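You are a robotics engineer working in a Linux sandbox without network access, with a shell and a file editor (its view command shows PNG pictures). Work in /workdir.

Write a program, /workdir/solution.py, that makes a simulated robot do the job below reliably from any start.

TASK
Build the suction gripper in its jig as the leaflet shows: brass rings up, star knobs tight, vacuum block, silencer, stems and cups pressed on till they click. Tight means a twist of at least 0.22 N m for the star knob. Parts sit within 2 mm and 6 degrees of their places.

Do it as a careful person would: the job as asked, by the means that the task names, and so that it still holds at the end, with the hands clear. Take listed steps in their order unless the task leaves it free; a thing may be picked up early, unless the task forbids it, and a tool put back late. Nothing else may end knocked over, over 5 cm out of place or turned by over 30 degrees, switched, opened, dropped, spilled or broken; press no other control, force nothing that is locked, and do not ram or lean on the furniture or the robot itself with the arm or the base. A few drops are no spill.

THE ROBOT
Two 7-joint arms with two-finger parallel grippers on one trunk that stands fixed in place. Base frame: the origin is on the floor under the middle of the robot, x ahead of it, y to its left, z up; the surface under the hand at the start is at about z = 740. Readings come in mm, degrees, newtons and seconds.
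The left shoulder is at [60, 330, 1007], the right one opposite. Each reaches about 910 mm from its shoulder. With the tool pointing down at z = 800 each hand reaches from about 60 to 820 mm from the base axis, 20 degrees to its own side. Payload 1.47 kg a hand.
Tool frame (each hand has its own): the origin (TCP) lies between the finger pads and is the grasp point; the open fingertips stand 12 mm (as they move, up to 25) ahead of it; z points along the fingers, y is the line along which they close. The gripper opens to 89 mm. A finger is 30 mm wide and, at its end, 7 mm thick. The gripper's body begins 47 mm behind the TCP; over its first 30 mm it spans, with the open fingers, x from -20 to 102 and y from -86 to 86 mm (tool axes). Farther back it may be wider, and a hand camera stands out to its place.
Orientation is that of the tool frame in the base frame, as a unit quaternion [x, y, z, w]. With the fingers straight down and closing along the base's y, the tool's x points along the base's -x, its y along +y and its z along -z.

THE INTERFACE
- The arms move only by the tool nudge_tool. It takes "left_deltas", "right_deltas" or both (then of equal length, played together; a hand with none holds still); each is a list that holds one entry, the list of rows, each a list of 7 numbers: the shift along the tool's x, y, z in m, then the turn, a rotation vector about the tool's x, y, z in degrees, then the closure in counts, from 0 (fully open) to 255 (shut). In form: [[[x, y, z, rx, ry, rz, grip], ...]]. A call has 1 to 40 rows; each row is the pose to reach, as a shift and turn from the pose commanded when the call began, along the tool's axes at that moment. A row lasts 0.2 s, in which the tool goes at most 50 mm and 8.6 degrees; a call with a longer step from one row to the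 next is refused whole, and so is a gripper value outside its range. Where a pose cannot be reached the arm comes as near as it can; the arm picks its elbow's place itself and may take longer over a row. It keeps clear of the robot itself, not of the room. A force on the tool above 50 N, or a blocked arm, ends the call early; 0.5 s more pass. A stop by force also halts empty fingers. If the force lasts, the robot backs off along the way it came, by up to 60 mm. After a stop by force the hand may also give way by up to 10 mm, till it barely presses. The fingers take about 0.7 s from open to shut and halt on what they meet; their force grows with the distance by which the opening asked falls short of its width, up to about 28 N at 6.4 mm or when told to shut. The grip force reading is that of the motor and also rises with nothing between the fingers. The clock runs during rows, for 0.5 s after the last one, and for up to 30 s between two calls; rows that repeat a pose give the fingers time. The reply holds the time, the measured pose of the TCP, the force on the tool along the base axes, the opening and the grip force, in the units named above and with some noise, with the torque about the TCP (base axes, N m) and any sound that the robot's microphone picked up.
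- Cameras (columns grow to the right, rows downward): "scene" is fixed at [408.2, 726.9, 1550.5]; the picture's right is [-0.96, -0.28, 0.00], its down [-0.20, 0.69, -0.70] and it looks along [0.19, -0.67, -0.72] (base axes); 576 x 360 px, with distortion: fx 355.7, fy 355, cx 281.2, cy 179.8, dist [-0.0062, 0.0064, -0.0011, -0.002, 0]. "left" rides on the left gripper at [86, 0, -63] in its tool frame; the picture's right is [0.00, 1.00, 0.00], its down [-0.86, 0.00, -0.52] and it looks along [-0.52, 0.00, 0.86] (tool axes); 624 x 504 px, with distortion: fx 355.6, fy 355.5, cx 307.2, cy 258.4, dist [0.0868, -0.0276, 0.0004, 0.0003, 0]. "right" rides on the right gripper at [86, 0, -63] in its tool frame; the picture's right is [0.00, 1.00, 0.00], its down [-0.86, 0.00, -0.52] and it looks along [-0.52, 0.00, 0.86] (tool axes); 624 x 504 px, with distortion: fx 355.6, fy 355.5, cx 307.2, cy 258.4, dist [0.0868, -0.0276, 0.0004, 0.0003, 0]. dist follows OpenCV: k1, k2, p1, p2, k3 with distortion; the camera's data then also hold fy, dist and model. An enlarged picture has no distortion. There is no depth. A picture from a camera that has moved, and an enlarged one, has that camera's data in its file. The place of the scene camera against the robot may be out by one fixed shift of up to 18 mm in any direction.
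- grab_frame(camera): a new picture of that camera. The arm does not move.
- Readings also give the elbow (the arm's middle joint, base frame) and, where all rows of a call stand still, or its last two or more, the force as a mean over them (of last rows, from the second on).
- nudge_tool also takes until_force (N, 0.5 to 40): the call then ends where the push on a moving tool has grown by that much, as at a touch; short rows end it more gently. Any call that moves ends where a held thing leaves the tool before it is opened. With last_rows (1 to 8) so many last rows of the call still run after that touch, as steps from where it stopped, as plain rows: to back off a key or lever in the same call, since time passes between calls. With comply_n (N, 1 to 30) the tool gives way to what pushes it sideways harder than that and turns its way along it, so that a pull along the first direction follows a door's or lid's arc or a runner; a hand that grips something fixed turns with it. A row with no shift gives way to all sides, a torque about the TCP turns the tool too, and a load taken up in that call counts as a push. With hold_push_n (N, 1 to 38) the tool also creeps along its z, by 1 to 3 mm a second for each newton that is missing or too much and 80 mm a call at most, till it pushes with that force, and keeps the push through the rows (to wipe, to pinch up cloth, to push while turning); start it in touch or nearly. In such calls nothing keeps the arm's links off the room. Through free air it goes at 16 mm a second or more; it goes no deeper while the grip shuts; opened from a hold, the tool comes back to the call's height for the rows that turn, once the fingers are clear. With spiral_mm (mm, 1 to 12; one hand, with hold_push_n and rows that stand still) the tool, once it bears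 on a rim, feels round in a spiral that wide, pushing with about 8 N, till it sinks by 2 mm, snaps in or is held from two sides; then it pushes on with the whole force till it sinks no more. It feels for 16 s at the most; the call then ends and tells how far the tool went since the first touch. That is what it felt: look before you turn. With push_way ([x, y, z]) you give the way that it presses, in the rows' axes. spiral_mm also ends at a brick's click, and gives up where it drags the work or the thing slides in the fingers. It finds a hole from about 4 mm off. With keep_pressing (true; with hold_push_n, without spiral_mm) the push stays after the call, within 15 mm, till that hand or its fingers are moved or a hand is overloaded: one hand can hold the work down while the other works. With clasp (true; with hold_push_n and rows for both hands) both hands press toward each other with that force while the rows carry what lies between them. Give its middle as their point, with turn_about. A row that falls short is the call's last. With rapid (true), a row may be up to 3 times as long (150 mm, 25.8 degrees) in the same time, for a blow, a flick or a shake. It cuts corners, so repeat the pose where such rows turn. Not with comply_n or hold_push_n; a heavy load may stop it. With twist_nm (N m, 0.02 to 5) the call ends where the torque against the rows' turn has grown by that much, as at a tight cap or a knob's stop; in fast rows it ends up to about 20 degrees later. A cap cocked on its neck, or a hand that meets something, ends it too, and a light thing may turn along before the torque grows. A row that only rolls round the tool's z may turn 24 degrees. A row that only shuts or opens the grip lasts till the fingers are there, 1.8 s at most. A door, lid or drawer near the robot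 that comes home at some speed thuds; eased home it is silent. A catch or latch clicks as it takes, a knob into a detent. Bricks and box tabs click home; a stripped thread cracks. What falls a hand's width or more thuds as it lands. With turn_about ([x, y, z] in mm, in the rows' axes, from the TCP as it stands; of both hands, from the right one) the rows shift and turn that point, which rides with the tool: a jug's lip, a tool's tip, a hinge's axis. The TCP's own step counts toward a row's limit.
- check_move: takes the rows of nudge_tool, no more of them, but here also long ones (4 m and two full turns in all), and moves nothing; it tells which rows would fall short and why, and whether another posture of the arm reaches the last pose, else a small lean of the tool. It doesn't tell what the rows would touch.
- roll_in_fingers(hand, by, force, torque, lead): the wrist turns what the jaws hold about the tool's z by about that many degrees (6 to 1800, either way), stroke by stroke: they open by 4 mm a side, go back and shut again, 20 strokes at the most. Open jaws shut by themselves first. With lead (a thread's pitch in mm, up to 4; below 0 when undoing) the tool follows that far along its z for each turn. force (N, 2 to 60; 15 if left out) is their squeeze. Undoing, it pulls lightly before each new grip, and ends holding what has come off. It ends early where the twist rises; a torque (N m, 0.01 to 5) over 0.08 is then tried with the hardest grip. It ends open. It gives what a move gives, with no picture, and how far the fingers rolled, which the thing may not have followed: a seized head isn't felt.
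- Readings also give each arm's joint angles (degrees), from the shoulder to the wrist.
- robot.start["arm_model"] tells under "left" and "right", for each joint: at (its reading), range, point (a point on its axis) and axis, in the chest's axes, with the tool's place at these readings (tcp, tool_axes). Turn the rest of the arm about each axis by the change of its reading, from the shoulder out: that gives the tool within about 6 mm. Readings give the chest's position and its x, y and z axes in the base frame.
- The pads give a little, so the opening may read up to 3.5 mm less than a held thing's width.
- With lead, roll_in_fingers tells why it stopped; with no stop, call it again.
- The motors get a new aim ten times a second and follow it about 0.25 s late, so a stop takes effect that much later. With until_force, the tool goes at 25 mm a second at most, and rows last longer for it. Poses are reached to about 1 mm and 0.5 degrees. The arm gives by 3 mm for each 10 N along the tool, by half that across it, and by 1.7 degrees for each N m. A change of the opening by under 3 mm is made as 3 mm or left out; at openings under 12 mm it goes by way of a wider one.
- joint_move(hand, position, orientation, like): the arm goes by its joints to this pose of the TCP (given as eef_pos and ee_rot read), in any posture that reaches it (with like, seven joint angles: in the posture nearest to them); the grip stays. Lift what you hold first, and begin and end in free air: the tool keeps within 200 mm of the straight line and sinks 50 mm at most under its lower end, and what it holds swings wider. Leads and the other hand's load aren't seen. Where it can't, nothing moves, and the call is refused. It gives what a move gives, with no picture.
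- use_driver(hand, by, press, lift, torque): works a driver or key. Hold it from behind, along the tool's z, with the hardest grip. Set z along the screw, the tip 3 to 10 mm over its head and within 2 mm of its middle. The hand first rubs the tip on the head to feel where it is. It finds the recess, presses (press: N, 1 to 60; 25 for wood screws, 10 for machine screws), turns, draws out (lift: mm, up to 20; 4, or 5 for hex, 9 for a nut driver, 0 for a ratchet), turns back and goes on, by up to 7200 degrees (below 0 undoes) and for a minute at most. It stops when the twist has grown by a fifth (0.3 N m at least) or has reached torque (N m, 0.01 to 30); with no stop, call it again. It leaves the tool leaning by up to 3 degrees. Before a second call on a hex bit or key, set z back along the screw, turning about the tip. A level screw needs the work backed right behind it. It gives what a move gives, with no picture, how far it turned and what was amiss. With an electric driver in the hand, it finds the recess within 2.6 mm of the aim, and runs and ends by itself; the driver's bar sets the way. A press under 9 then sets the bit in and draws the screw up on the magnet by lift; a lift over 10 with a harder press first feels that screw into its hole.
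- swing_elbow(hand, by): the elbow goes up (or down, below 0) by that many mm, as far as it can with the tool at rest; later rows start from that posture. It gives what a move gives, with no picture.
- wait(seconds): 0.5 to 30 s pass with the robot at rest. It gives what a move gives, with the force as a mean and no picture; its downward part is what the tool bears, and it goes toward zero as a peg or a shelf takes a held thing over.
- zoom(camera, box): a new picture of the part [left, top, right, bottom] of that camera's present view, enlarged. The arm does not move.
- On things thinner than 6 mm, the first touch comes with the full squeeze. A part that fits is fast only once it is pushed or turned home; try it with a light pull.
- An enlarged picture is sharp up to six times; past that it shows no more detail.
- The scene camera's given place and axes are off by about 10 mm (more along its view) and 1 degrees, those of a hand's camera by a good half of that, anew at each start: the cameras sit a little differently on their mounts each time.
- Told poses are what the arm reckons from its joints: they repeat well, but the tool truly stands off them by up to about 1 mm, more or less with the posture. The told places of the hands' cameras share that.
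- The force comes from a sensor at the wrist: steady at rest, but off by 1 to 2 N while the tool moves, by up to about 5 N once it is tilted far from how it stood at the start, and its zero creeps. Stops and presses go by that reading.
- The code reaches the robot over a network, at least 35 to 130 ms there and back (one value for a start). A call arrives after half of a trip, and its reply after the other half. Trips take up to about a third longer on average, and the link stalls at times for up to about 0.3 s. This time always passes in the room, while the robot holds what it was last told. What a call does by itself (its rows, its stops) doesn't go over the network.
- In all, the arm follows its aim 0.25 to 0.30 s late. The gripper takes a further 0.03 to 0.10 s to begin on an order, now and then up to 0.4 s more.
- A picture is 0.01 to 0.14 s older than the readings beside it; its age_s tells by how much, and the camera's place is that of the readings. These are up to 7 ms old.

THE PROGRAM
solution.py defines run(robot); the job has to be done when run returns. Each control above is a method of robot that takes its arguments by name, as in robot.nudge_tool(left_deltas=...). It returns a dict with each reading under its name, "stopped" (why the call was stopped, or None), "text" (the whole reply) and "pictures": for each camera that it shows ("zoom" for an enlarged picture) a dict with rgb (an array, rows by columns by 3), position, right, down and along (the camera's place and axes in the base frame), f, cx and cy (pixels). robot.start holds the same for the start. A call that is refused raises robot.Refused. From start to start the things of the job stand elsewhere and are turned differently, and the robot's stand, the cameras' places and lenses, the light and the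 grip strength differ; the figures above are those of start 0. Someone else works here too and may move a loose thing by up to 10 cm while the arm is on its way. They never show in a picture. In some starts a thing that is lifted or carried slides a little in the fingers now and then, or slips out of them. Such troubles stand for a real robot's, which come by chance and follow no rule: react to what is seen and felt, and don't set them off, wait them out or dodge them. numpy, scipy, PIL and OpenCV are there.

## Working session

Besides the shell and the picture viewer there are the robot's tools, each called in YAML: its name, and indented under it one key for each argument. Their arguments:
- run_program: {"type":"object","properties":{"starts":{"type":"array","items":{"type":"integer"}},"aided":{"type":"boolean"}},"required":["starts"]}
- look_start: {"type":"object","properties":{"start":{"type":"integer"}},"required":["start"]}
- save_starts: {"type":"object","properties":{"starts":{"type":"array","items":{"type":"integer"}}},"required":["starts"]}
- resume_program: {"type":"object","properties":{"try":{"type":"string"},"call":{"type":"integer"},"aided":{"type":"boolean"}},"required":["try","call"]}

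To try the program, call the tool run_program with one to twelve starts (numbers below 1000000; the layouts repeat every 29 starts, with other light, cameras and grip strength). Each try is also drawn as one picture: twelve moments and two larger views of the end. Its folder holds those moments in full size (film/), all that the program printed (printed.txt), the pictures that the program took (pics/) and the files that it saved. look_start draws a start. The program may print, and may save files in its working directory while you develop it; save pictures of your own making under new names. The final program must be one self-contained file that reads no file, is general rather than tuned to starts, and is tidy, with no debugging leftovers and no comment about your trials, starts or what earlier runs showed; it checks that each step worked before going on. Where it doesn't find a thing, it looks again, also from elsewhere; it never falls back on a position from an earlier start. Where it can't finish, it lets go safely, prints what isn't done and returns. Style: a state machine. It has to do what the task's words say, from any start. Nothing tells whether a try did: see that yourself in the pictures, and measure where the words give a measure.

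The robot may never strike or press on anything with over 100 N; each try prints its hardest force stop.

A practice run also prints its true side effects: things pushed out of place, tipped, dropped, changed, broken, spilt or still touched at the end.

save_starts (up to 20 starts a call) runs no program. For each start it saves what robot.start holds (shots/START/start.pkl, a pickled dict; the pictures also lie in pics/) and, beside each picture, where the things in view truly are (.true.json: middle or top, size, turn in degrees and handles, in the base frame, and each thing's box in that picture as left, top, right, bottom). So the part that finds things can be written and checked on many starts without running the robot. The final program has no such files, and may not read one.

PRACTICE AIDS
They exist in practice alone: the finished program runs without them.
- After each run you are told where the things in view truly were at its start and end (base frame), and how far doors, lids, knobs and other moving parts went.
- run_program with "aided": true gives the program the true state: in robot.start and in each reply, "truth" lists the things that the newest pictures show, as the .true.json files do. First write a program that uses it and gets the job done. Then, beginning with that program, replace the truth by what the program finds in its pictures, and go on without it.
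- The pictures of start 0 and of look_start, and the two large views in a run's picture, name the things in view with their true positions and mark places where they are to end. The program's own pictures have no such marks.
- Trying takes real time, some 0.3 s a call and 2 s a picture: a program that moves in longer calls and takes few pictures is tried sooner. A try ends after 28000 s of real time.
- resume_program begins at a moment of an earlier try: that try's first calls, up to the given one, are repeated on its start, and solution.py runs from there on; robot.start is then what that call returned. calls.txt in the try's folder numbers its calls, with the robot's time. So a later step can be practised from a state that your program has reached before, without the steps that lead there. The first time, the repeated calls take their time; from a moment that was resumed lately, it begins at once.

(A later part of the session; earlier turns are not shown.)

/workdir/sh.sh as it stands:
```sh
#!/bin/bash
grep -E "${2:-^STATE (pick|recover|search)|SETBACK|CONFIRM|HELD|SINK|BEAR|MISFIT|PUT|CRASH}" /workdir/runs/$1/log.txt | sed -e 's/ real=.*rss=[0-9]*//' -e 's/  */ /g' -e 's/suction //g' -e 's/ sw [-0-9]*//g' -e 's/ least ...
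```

```bash
cd /workdir && cat src/e_bench.py; cat tmp/stress.py; cat tmp/hook.py
```

```text
# ------------------------------------------------------------------ the bench

FAINT, LIKELY, CERTAIN = 0.2, 0.45, 0.6
SUPPORTS = (TABLE, TABLE + 10, TABLE + 28, TABLE + 55)
PARTS = {BEAM: 1, KNOB: 2, BLOCK: 1, CUP: 4, ARM: 2, STEM: 4, SILENCER: 1}
# Where to search for each: the region's middle and extent in the jig's frame, the range of turn, and the grain.
SURROUNDINGS = ((RACK, (50, -270), (60, 60), 6, 2.0),
                (BIN, (320, -450), (70, 70), 8, 3.0),
                (LEAFLET, (220, 0), (130, 260), 18, 4.0))


@dataclass(eq=False)
class Seat:
    """A place in the finished gripper, in the jig's frame, and the part that has been put there."""
    kind: Kind
    pose: np.ndarray
    parent: object = None
    part: Thing = None
    fastened: bool = False
    done: bool = False
    doubted: bool = False
    tries: int = 0


def leaflet_steps():
    """The seats in the leaflet's order; the far rings come first, as the hand reaches past the near ones."""
    beam = Seat(BEAM, shift(z=14) @ turn(z=90))
    arms = {s: Seat(ARM, shift(0, 85 * s, 50), beam) for s in SIDES}
    knobs = [Seat(KNOB, shift(0, 85 * s, 62), beam) for s in SIDES]
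    block = Seat(BLOCK, shift(z=50) @ turn(z=90), beam)
    stems = [Seat(STEM, shift(x, 85 * s, 50.5), arms[s]) for x in (70, -70) for s in SIDES]
    cups = [Seat(CUP, raised(stem.pose, 40.5), stem) for stem in stems]
    return [beam, *arms.values(), *knobs, block, Seat(SILENCER, shift(z=64), block), *stems, *cups]


class Bench:
    """What is known about the things on the bench."""

    def __init__(self):
        self.jig = None
        self.seats = leaflet_steps()
        self.fixtures, self.loose = [], []
        self.mat = None

    @property
    def built(self):
        return [seat.part for seat in self.seats if seat.part]

    @property
    def future(self):
        """The parts as they will stand in the seats that are still empty."""
        return [Thing(seat.kind, self.place_of(seat)) for seat in self.seats if not seat.part]

    def things(self, *without):
        return [t for t in (*self.built[::-1], self.jig, *self.loose, *self.fixtures) if t and t not in without]

    def place_of(self, seat):
        """Where the seat is, given how the part under it has come to stand."""
        pose = self.jig.pose @ seat.pose
        if seat.parent and seat.parent.part:
            move = seat.parent.part.pose @ inv(self.jig.pose @ seat.parent.pose)
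            pose[:2, 3] = apply(move, pose[:3, 3])[:2]
        return pose

    def brace_for(self, seat):
        """The sideways push, for each newton down, that keeps a push beyond the arms' rests from tipping the work."""
        x, height = seat.pose[0, 3], seat.pose[2, 3] + seat.kind.top - 50
        return self.jig.pose[:2, 0] * (np.clip(x, -47, 47) - x) / height

    def missing(self, kind):
        return PARTS[kind] - sum(t.kind is kind for t in self.built + self.loose)

    def holds(self, points):
        """Which points lie over the part of the bench where things can be."""
        return within(points[:, :2], self.mat[0] - (20, 140), self.mat[1] + (170, 140))

    def map_out(self, views):
        """Find the mat, and the things that stand around the jig."""
        cells = []
        for view in views:
            level = view.level(400, 4.0)
            green = cv2.erode((level.colours & MAT > 0).astype(np.uint8), np.ones((7, 7))) > 0
            cells.append(np.rint(spots(view, level, green, TABLE)[:, :2] / 10))
        self.mat = 10 * np.percentile(np.unique(np.vstack(cells), axis=0), (1.5, 98.5), axis=0) + [[-18], [18]]
        self.fixtures = []
        for kind, middle, extent, turns, grain in SURROUNDINGS:
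            yaws = heading(self.jig.pose[:, 0]) + np.arange(-turns, turns + 1, 2)
            thing = sweep_region(kind, views, apply(self.jig.pose, (*middle, 0)), extent, yaws, grain)
            thing.pose = fit([thing], views, (5, 5, 0.01, 0.01, 0.01, 2), 1.5 * grain, self.things()) @ thing.pose
            self.fixtures.append(thing)

    def confirm(self, views, point, reach):
        """Fit the loose parts near the point anew where the pictures show them well; forget those that are gone."""
        for part in [p for p in self.loose if np.linalg.norm(p.centre - point) < reach + p.shape.radius]:
            others = self.things(part)
            if max(visible_edges(view, part, others)[2] for view in views) > 0.6:
                seen = askew(locate(part, views, others), best_view(part, views, others), others)
                if seen.quality > LIKELY:
                    part.pose, part.quality = seen.pose, seen.quality
                else:
                    self.loose.remove(part)

    def verify(self, view, kinds, hiders=()):
        """Whether the built parts of these kinds still show in their seats; one that does not is reopened, once."""
        for seat in self.seats:
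            if seat.done and seat.kind in kinds and not seat.doubted:
                quality, share = judge(seat.part, view, [*hiders, *self.things(seat.part)])
                if share > 0.3 and quality < 0.25:
                    seat.done, seat.doubted = False, True
                    return False
        return True

    def supports(self, height):
        """A test of which points have the bench, or a thing, under them at that height."""
        def test(points):
            if height == TABLE:
                return self.holds(points)
            return np.min([t.distance(points * [1, 1, 0] + height * UP) for t in self.things()], axis=0) < 8

        return test

    def is_new(self, thing):
        return self.missing(thing.kind) > 0 and not any(overlap(thing, t) for t in self.things())

    def find(self, views):
        """Search the pictures for the parts that lie on the bench in their usual way."""
        for kind in PARTS:
            tries = self.missing(kind) + (8 if kind is STEM else 4)
            found = search(kind, kind.rests[0], views, self.things(), self.holds, TABLE, tries)
            for thing in sorted(found, key=lambda t: -t.quality):
                if thing.quality > LIKELY and self.is_new(thing):
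                    self.loose.append(thing)

    def suspects(self, kind, views, tries):
        """Where the pictures may show a part, lying anyhow on the bench or on other things; the likeliest first."""
        found = [thing for rest, height in itertools.product(kind.rests, SUPPORTS)
                 for thing in search(kind, rest, views, self.things(), self.supports(height), height, tries)]
        found = [t for t in found if t.quality > FAINT and not any(overlap(t, o) for o in self.things(self.jig))]
        return sorted(found, key=lambda t: -t.quality)

# ---- practice only: let go of parts in mid-carry, to exercise the recovery
_RNG=[None]; _DROPS={}
_ODDS={'main beam':.6,'cross arm':.45,'star knob':.45,'vacuum block':.5,'silencer':.5,'cup stem':.3,'suction cup':.3}
_ins=Builder.insert
def _insert(self):
    hand,leave=self.hand,self.carry.leave; kind=hand.held.kind
    if _RNG[0] is None: _RNG[0]=np.random.default_rng(int(abs(self.robot.start['left_eef_pos'][0]*977+self.robot.start['right_eef_pos'][1]*131)))
    rng=_RNG[0]
    if self.seat in _DROPS or rng.random()>_ODDS[kind.name]:
        _DROPS[self.seat]=1; return _ins(self)
    _DROPS[self.seat]=1; u=rng.uniform(0.05,1.1); self.touch=leave.pose
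    for o in self.hands:
        if o is not hand and not o.parked: self.park(o)
    goal=solve_arm(hand.side,leave.before,leave.swivel)[0][0]; legs=[hand.joints,*self.planner.route(hand,goal)]
    s=min(u,1)*(len(legs)-1); k=min(int(s),len(legs)-2); q=legs[k]+(legs[k+1]-legs[k])*(s-k)
    for j in legs[1:k+1]+[q]: hand.jump(arm_frames(hand.side,j)[0],j)
    way=(leave.before-hand.pose)[:3,3]*[1,1,0]; way=unit(way)*min(np.linalg.norm(way),45)
    held=hand.held; hand.held=None; hand.aim_fingers(min(hand.opening+14,88)); hand.step(*way,speed=200); hand.move_fingers(0); hand.held=held
    log('  LETGO',kind.name,'u %.2f'%u,'at',apply(inv(self.bench.jig.pose)@hand.pose@held.offset,kind.shape.centre))
    raise Dropped('let go on purpose')
Builder.insert=_insert
_fu=Builder.follow_up
def _follow(self,hand,views,kind):
    n=len(self.bench.loose); _fu(self,hand,views,kind)
    for t in self.bench.loose[n:]: log('  GOT',t.kind.name,apply(inv(self.bench.jig.pose),t.centre),'up %.2f q %.2f'%(t.pose[2,2],t.quality),_near(t.kind,t.centre))
Builder.follow_up=_follow
CAP=1150


# ---- development hooks (not part of the final program)
import pickle as _pk, time as _tm, sys as _sys, resource as _rs, traceback as _tb
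np.set_printoptions(suppress=True,precision=1,linewidth=220)
_LOG=open('log.txt','w'); _N=[0]; _T0=_tm.time(); _NOW=[0]; _TRUTH=[[]]; _B=[None]; _PEAK=[0]; _CALLS=[0]
def log(*a): print(*a,file=_LOG,flush=True)
def _dump(B): return dict(mat=B.mat,things=[(t.kind.name,t.pose,t.quality) for t in B.things() if t not in B.built],seats=[(None if s.part is None else s.part.pose,s.fastened,s.done) for s in B.seats])
_vo=Hand.view_of
def _view_of(self,p):
    v=_vo(self,p); v.number=_N[0]
    ok,enc=cv2.imencode('.png',p['rgb'],[cv2.IMWRITE_PNG_COMPRESSION,2])
    _pk.dump(dict(pic={k:x for k,x in p.items() if k!='rgb'},enc=enc,side=self.side,opening=self.opening,pose=self.pose,bias=self.bias.copy(),corr=self.camera.correction,mat=self.camera.mat,joints=self.joints,
        held=None if not self.held else (self.held.kind.name,self.held.offset),bench=None if _B[0] is None else _dump(_B[0].bench),truth=_TRUTH[0]),open(f'v{_N[0]:03d}.pkl','wb'))
    log('      view',_N[0],self.side,'zoom' if 'dist' not in p else ''); _N[0]+=1
    return v
Hand.view_of=_view_of
_rd=Hand.read
def _read(self,r,expected=None):
    _rd(self,r,expected); _NOW[0]=r['time_s']; _PEAK[0]=max(_PEAK[0],self.force[2])
    fr=_sys._getframe(1); names=[]
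    while fr and len(names)<5:
        names.append(fr.f_code.co_name); fr=fr.f_back
    extra=[l for l in r['text'].split('\n') if not l.startswith(('time_s','left','right','chest','truth','stops so far'))]
    extra=' '.join(extra).replace("; the commanded pose now lies on the row's line, as far along as the tool got",'').replace('the force on the tool changed by as much as was asked','TOUCH')
    e='' if expected is None else f'err {(self.pose-expected)[:3,3]}'
    log('   ',r['time_s'],f'#{_CALLS[0]}',self.side[0],[n for n in names if n not in('follow','glide','step','jump')][0],self.pose[:3,3],e,'F',self.force,'op',self.opening,'J',self.joints.round().astype(int),extra)
Hand.read=_read
def _near(kind,p):
    T=[t for t in _TRUTH[0] if t['name']==kind.name]
    if not T: return ''
    t=min(T,key=lambda t:np.linalg.norm(np.array(t['centre'])-p))
    return f"truth d {np.array(t['centre'])-p} tilt {t['tilt']}"
def _desc(c):
    t,l=c.take,c.leave
    return f"{c.part.kind.name} {c.hand.side[0]} at {c.part.centre.round()} q {c.part.quality:.2f} tilt {angle_between(t.pose[:3,2],-UP):.0f} w {t.span:.0f}/{t.opening:.0f} sw {t.swivel} cost {t.cost:.1f} least {t.least} -> {'seat' if c.seat else 'SPOT'} {l.target[:3,3].round()} tilt {angle_between(l.pose[:3,2],-UP):.0f} op {l.opening:.0f} sw {l.swivel} cost {l.cost:.1f}"
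def _wrap_state(name):
    f=getattr(Builder,name)
    def g(self):
        _B[0]=self; c0=_tm.process_time()
        log(f'STATE {name} t={_NOW[0]} call {_CALLS[0]} real={_tm.time()-_T0:.0f} cpu={c0:.0f} rss={_rs.getrusage(0).ru_maxrss//1024}',_desc(self.carry) if name=='pick' else repr(self.trouble) if name=='recover' else '')
        _pk.dump(dict(bench=_dump(self.bench),cams={h.side:(h.camera.correction,h.camera.mat,h.bias,h.parked) for h in self.hands}),open(f's{_CALLS[0]:04d}_{name}.pkl','wb')) if name in('choose','search') else None
        try: r=f(self)
        except (Setback,self.robot.Refused) as e: log('SETBACK',repr(e)); raise
        except Exception: log('CRASH',_tb.format_exc()); raise
        if name in('survey','search'): log('  FOUND',{k.name:self.bench.missing(k) for k in PARTS if self.bench.missing(k)},' '.join(f'{t.kind.name[-4:]}:{t.quality:.2f}' for t in self.bench.things()))
        if _CALLS[0]>CAP: log('CAPPED'); return State.FINISH
        if STOP and STOP(self,name,r): _pk.dump(_dump(self.bench),open('bench.pkl','wb')); return State.FINISH
        return r
    setattr(Builder,name,g)
for _s in State: _wrap_state(_s.name.lower())
_rh=Builder.regard_held
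def _regard(self,hand,views):
    o=hand.held.offset; k=hand.held.kind
    try: _rh(self,hand,views)
    finally:
        n=hand.held.offset; t=Thing(k,views[0].tool@n)
        log('  HELD',k.name,'shift',apply(n,k.shape.centre)-apply(o,k.shape.centre),'turn',vector(n@inv(o))[3:],'q %.2f'%judge(t,views[1])[0],_near(k,t.centre))
Builder.regard_held=_regard
_rg=Builder.register
def _register(self,views,hiders=()):
    d=_rg(self,views,hiders); J=self.bench.jig.pose
    log('  DRIFT',vector(inv(J)@d@J).round(2).tolist(),'q %.2f'%judge(self.bench.jig,views[0],self.bench.things(self.bench.jig)+list(hiders))[0],'beam',vector(inv(J@self.bench.seats[0].pose)@self.bench.seats[0].part.pose) if self.bench.seats[0].part else '')
    return d
Builder.register=_register
_mf=misfit
def misfit(pose,place,kind):
    r=_mf(pose,place,kind); log('  MISFIT',kind.name,np.array(r)); return r
_se=seated
def seated(*a):
    r=_se(*a); log('  SEATED q %.2f'%r.quality,_near(r.kind,r.centre)); return r
_cf=Bench.confirm
def _confirm(self,views,point,reach):
    b=[(t,t.centre) for t in self.loose]; _cf(self,views,point,reach)
    log('  CONFIRM',' | '.join(f"{t.kind.name} {'GONE' if t not in self.loose else ''} q {t.quality:.2f} moved {np.linalg.norm(t.centre-c):.1f} {_near(t.kind,t.centre)}" for t,c in b if t not in self.loose or np.linalg.norm(t.centre-c)>0))
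Bench.confirm=_confirm
class _Robot:
    def __init__(s,r): s._r=r
    def __getattr__(s,n):
        a=getattr(s._r,n)
        if n in('start','Refused'): return a
        def f(**k):
            _CALLS[0]+=1
            try: r=a(**k)
            except s._r.Refused as e: log('    REFUSED',n,str(e)[:300]); raise
            t=r.get('truth')
            if t: _TRUTH[0]=t if isinstance(t,list) else t['things']
            return r
        return f
_si=Builder.sinks_in
def _sinks(hand,goal,depth):
    k=hand.held.kind.name; r=_si(hand,goal,depth); log('  SINK',k,r,'h %.1f'%(hand.pose-goal)[2,3] if r else '',(hand.pose-goal)[:2,3]); return r
Builder.sinks_in=staticmethod(_sinks)
_bd=Hand.bear_down
def _bear(self,u,force,*a):
    n=_CALLS[0]; _PEAK[0]=0; _bd(self,u,force,*a); log('  BEAR limit',force,'peak %.0f'%(_PEAK[0]-u[2]),'calls',_CALLS[0]-n,'clicked',self.clicked)
Hand.bear_down=_bear
CAP=1300
STOP=None
def run(robot):
    Builder(_Robot(robot)).run()
```

```bash
cd /workdir && W=170 ./sh.sh 041_start4 'LETGO|GOT|^STATE (pick|recover|search|finish|set_down)|SETBACK|CONFIRM|FOUND' | head -70
```

```text
 FOUND {} jig:0.61 beam:0.67 knob:0.90 knob:0.87 lock:0.86 cup:0.75 cup:0.75 cup:0.75 cup:0.74 arm:0.95 arm:0.86 stem:0.70 stem:0.70 stem:0.64 stem:0.63 ncer:0.69 rack:4.
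STATE search t=53.2 call 42 
 FOUND {} jig:0.61 beam:0.67 knob:0.90 knob:0.87 lock:0.86 cup:0.75 cup:0.75 cup:0.75 cup:0.74 arm:0.95 arm:0.86 stem:0.70 stem:0.70 stem:0.64 stem:0.63 ncer:0.69 rack:4.
STATE pick t=53.2 call 42 main beam r at [330. 245. 769.] q 0.67 tilt 0 w 25/37 cost 0.0 -> seat [ 471. -100. 754.] tilt 0 op 37 cost 0.1
 CONFIRM main beam q 0.92 moved 0.7 truth d [-1.4 1.1 0.4] tilt 0
 LETGO main beam u 0.45 at [-29.5 154.8 103.6]
STATE recover t=104.8 call 54 Dropped('let go on purpose')
STATE search t=107.7 call 56 
 CONFIRM cup q 0.68 moved 0.6 truth d [-1. 1.4 0. ] tilt 0 | cross arm q 0.72 moved 0.2 truth d [-1.2 1.4 -0. ] tilt 0
 GOT main beam [ 3.2 265.9 14.2] up 0.15 q 0.69 truth d [-3.3 -1.5 6.8] tilt 91
 FOUND {} jig:0.61 knob:0.90 knob:0.87 lock:0.86 cup:0.75 cup:0.75 cup:0.75 cup:0.68 arm:0.72 arm:0.86 stem:0.70 stem:0.70 stem:0.64 stem:0.63 ncer:0.69 beam:0.69 rack:4.
STATE pick t=109.3 call 60 star knob l at [489. 234. 751.] q 0.90 tilt 0 w 38/50 cost 0.5 -> SPOT [502. 332. 740.] tilt 0 op 50 cost 0.8
 CONFIRM star knob q 0.98 moved 0.6 truth d [-0.6 0. 0.3] tilt 0 | main beam q 0.66 moved 7.8 truth d [-1.4 0.4 -0.6] tilt 91
STATE set_down t=145.1 call 69 
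STATE pick t=152.7 call 74 main beam l at [472. 164. 762.] q 0.66 tilt 1 w 20/32 cost 2.1 -> SPOT [352. -80. 940.] tilt 5 op 32 cost 9.4
 CONFIRM cross arm q 0.95 moved 0.9 truth d [-1. 0.5 0. ] tilt 0 | cross arm q 0.96 moved 0.7 truth d [-1.5 0.1 0.1] tilt 0 | main beam q 0.82 moved 2.0 truth d [-0.4 0.2
STATE pick t=211.2 call 106 cross arm l at [465. 99. 746.] q 0.95 tilt 0 w 25/37 cost 0.0 -> seat [ 471. -185. 790.] tilt 0 op 37 cost 1.0
 CONFIRM cross arm q 1.00 moved 0.1 truth d [-1. 0.5 -0. ] tilt 0
 LETGO cross arm u 0.31 at [ 19.1 -26.3 143.2]
STATE recover t=233.1 call 118 Dropped('let go on purpose')
STATE search t=236.0 call 120 
 CONFIRM cup q 0.72 moved 0.7 truth d [-1.1 0.1 0. ] tilt 0
 GOT cross arm [-256.1 10.8 -18.5] up -0.82 q 0.65 truth d [319.1 -8.5 40.5] tilt 99
 FOUND {} beam:0.96 jig:0.61 knob:0.87 lock:0.86 cup:0.72 cup:0.75 cup:0.75 cup:0.68 arm:0.96 stem:0.70 stem:0.70 stem:0.64 stem:0.63 ncer:0.69 knob:0.00 arm:0.65 rack:4.
STATE pick t=237.7 call 124 cross arm l at [610. 226. 746.] q 0.96 tilt 0 w 25/37 cost 0.0 -> seat [ 471. -185. 790.] tilt 0 op 37 cost 1.0
 CONFIRM cross arm q 0.98 moved 0.2 truth d [-1.4 0.2 -0.1] tilt 0
STATE search t=292.2 call 144 
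 CONFIRM cup q 0.65 moved 0.8 truth d [-0.8 0.6 0. ] tilt 0 | cup stem q 0.82 moved 0.6 truth d [-0.5 0.1 0.5] tilt 92
 GOT cross arm [-245.5 36.1 20. ] up 0.02 q 0.81 truth d [ 242.5 -120.8 36. ] tilt 0
 FOUND {} arm:0.89 beam:0.96 jig:0.61 knob:0.87 lock:0.86 cup:0.72 cup:0.75 cup:0.75 cup:0.65 stem:0.70 stem:0.82 stem:0.64 stem:0.63 ncer:0.69 knob:0.00 arm:0.81 rack:4.
STATE pick t=296.8 call 148 cross arm r at [226. -64. 760.] q 0.81 tilt 1 w 12/24 cost 2.0 -> SPOT [352. -80. 940.] tilt 5 op 24 cost 9.4
 CONFIRM cup q 0.72 moved 0.1 truth d [-0.9 0.5 0. ] tilt 0 | cross arm q 0.81 moved 35.4 truth d [ 241.5 -145.1 61.8] tilt 0
STATE pick t=318.9 call 153 cross arm r at [227. -40. 734.] q 0.81 tilt 1 w 12/24 cost 2.0 -> SPOT [352. -80. 940.] tilt 90 op 24 cost 9.4
 CONFIRM cup q 0.70 moved 0.2 truth d [-0.7 0.5 0. ] tilt 0 | cross arm q 0.65 moved 10.6 truth d [ 250. -151.4 61.8] tilt 0
STATE pick t=329.4 call 157 cross arm r at [218. -34. 734.] q 0.65 tilt 1 w 12/24 cost 2.0 -> SPOT [352. -80. 940.] tilt 90 op 24 cost 9.4
 CONFIRM cup q 0.70 moved 1.2 truth d [-1.6 1.3 0. ] tilt 0 | cross arm q 0.79 moved 25.8 truth d [ 252.5 -132.4 79.2] tilt 0
STATE search t=342.7 call 161 
 CONFIRM cup q 0.78 moved 0.7 truth d [-0.9 1.3 0. ] tilt 0
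 GOT cross arm [-243.9 57.1 -26.5] up 0.02 q 0.80 truth d [ 240.9 -141.8 82.5] tilt 0
 FOUND {} arm:0.89 beam:0.96 jig:0.61 knob:0.87 lock:0.86 cup:0.72 cup:0.75 cup:0.75 cup:0.78 stem:0.70 stem:0.82 stem:0.64 stem:0.63 ncer:0.69 knob:0.00 arm:0.80 rack:4.
STATE search t=351.0 call 165 
 CONFIRM cup q 0.77 moved 0.3 truth d [-1.2 1.4 0. ] tilt 0
 GOT cross arm [-253.8 84.2 -3.3] up 0.00 q 0.64 truth d [ 250.8 -168.9 59.3] tilt 0
 FOUND {} arm:0.89 beam:0.96 jig:0.61 knob:0.87 lock:0.86 cup:0.72 cup:0.75 cup:0.75 cup:0.77 stem:0.70 stem:0.82 stem:0.64 stem:0.63 ncer:0.69 knob:0.00 arm:0.64 rack:4.
STATE pick t=363.0 call 169 cross arm r at [217. -16. 737.] q 0.64 tilt 0 w 12/24 cost 2.2 -> SPOT [352. -80. 940.] tilt 2 op 24 cost 9.4
 CONFIRM cup q 0.74 moved 0.8 truth d [-1.4 0.5 -0. ] tilt 0 | cross arm q 0.81 moved 24.8 truth d [ 253.1 -146.1 49.8] tilt 0
STATE pick t=381.3 call 173 cross arm r at [215. -39. 746.] q 0.81 tilt 0 w 12/24 cost 2.4 -> SPOT [352. -80. 940.] tilt 90 op 24 cost 9.4
 CONFIRM cup q 0.78 moved 0.7 truth d [-1.1 1.2 -0. ] tilt 0 | cross arm q 0.64 moved 14.1 truth d [ 253.7 -132. 50.6] tilt 0
STATE pick t=394.7 call 177 cross arm r at [214. -53. 745.] q 0.64 tilt 37 w 25/37 cost 2.1 -> SPOT [352. -80. 940.] tilt 92 op 37 cost 9.4
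 CONFIRM cup q 0.81 moved 0.5 truth d [-0.7 0.9 -0. ] tilt 0 | cross arm q 0.50 moved 29.9 truth d [ 232.1 -150.1 40.6] tilt 0
STATE pick t=411.8 call 181 cross arm r at [236. -35. 755.] q 0.50 tilt 2 w 25/37 cost 1.3 -> SPOT [352. -80. 940.] tilt 73 op 37 cost 9.4
 CONFIRM cup q 0.94 moved 0.5 truth d [-0.9 1.3 -0.1] tilt 0 | cross arm q 0.70 moved 34.5 truth d [ 247.8 -148.4 71.2] tilt 0
STATE pick t=434.1 call 186 cross arm r at [220. -37. 725.] q 0.70 tilt 0 w 25/37 cost 1.4 -> SPOT [352. -80. 940.] tilt 121 op 37 cost 9.4
 CONFIRM cross arm q 0.86 moved 58.2 truth d [ 227. -156.5 125. ] tilt 0
STATE search t=456.6 call 190 
 CONFIRM cup q 0.77 moved 0.5 truth d [-1.1 0.6 0. ] tilt 0 | cup q 0.73 moved 0.2 truth d [-0.7 1.3 -0.1] tilt 0
 GOT cross arm [-233.4 383.2 -18. ] up 0.00 q 0.73 truth d [ 296.3 -380.9 40. ] tilt 99
 FOUND {} arm:0.89 beam:0.96 jig:0.61 knob:0.87 lock:0.86 cup:0.77 cup:0.75 cup:0.75 cup:0.73 stem:0.70 stem:0.82 stem:0.64 stem:0.63 ncer:0.69 knob:0.00 arm:0.73 rack:4.
STATE pick t=463.9 call 194 cross arm r at [238. 283. 722.] q 0.73 tilt 0 w 12/24 cost 2.3 -> SPOT [352. -80. 940.] tilt 90 op 24 cost 9.4
 CONFIRM cross arm q 0.76 moved 25.3 truth d [ 304.1 -372.7 17.5] tilt 99
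STATE pick t=481.5 call 198 cross arm l at [230. 275. 745.] q 0.76 tilt 32 w 12/24 cost 3.9 -> SPOT [352. -80. 940.] tilt 18 op 24 cost 9.4
 CONFIRM cross arm q 0.70 moved 35.0 truth d [ 303.3 -344.5 -3.3] tilt 99
STATE pick t=498.7 call 203 cross arm l at [231. 246. 765.] q 0.70 tilt 31 w 25/37 cost 2.3 -> SPOT [352. -80. 940.] tilt 0 op 37 cost 9.4
 CONFIRM cross arm q 0.62 moved 26.9 truth d [ 329.2 -350.5 1. ] tilt 99
STATE pick t=517.6 call 207 cross arm l at [205. 252. 761.] q 0.62 tilt 51 w 25/37 cost 3.3 -> SPOT [352. -80. 940.] tilt 37 op 37 cost 9.4
 CONFIRM cross arm q 0.46 moved 33.1 truth d [ 340.7 -321. -8.5] tilt 99
STATE pick t=532.9 call 212 cross arm l at [193. 223. 770.] q 0.46 tilt 32 w 25/37 cost 2.9 -> SPOT [352. -80. 940.] tilt 9 op 37 cost 9.4
 CONFIRM cross arm q 0.65 moved 48.7 truth d [ 303.8 -336.3 -36.2] tilt 99
STATE pick t=550.4 call 217 cross arm l at [230. 238. 798.] q 0.65 tilt 20 w 25/37 cost 2.5 -> seat [472. -15. 790.] tilt 56 op 37 cost 3.1
 CONFIRM cross arm GONE q 0.65 moved 0.0 truth d [ 303.8 -336.3 -36.2] tilt 99
```

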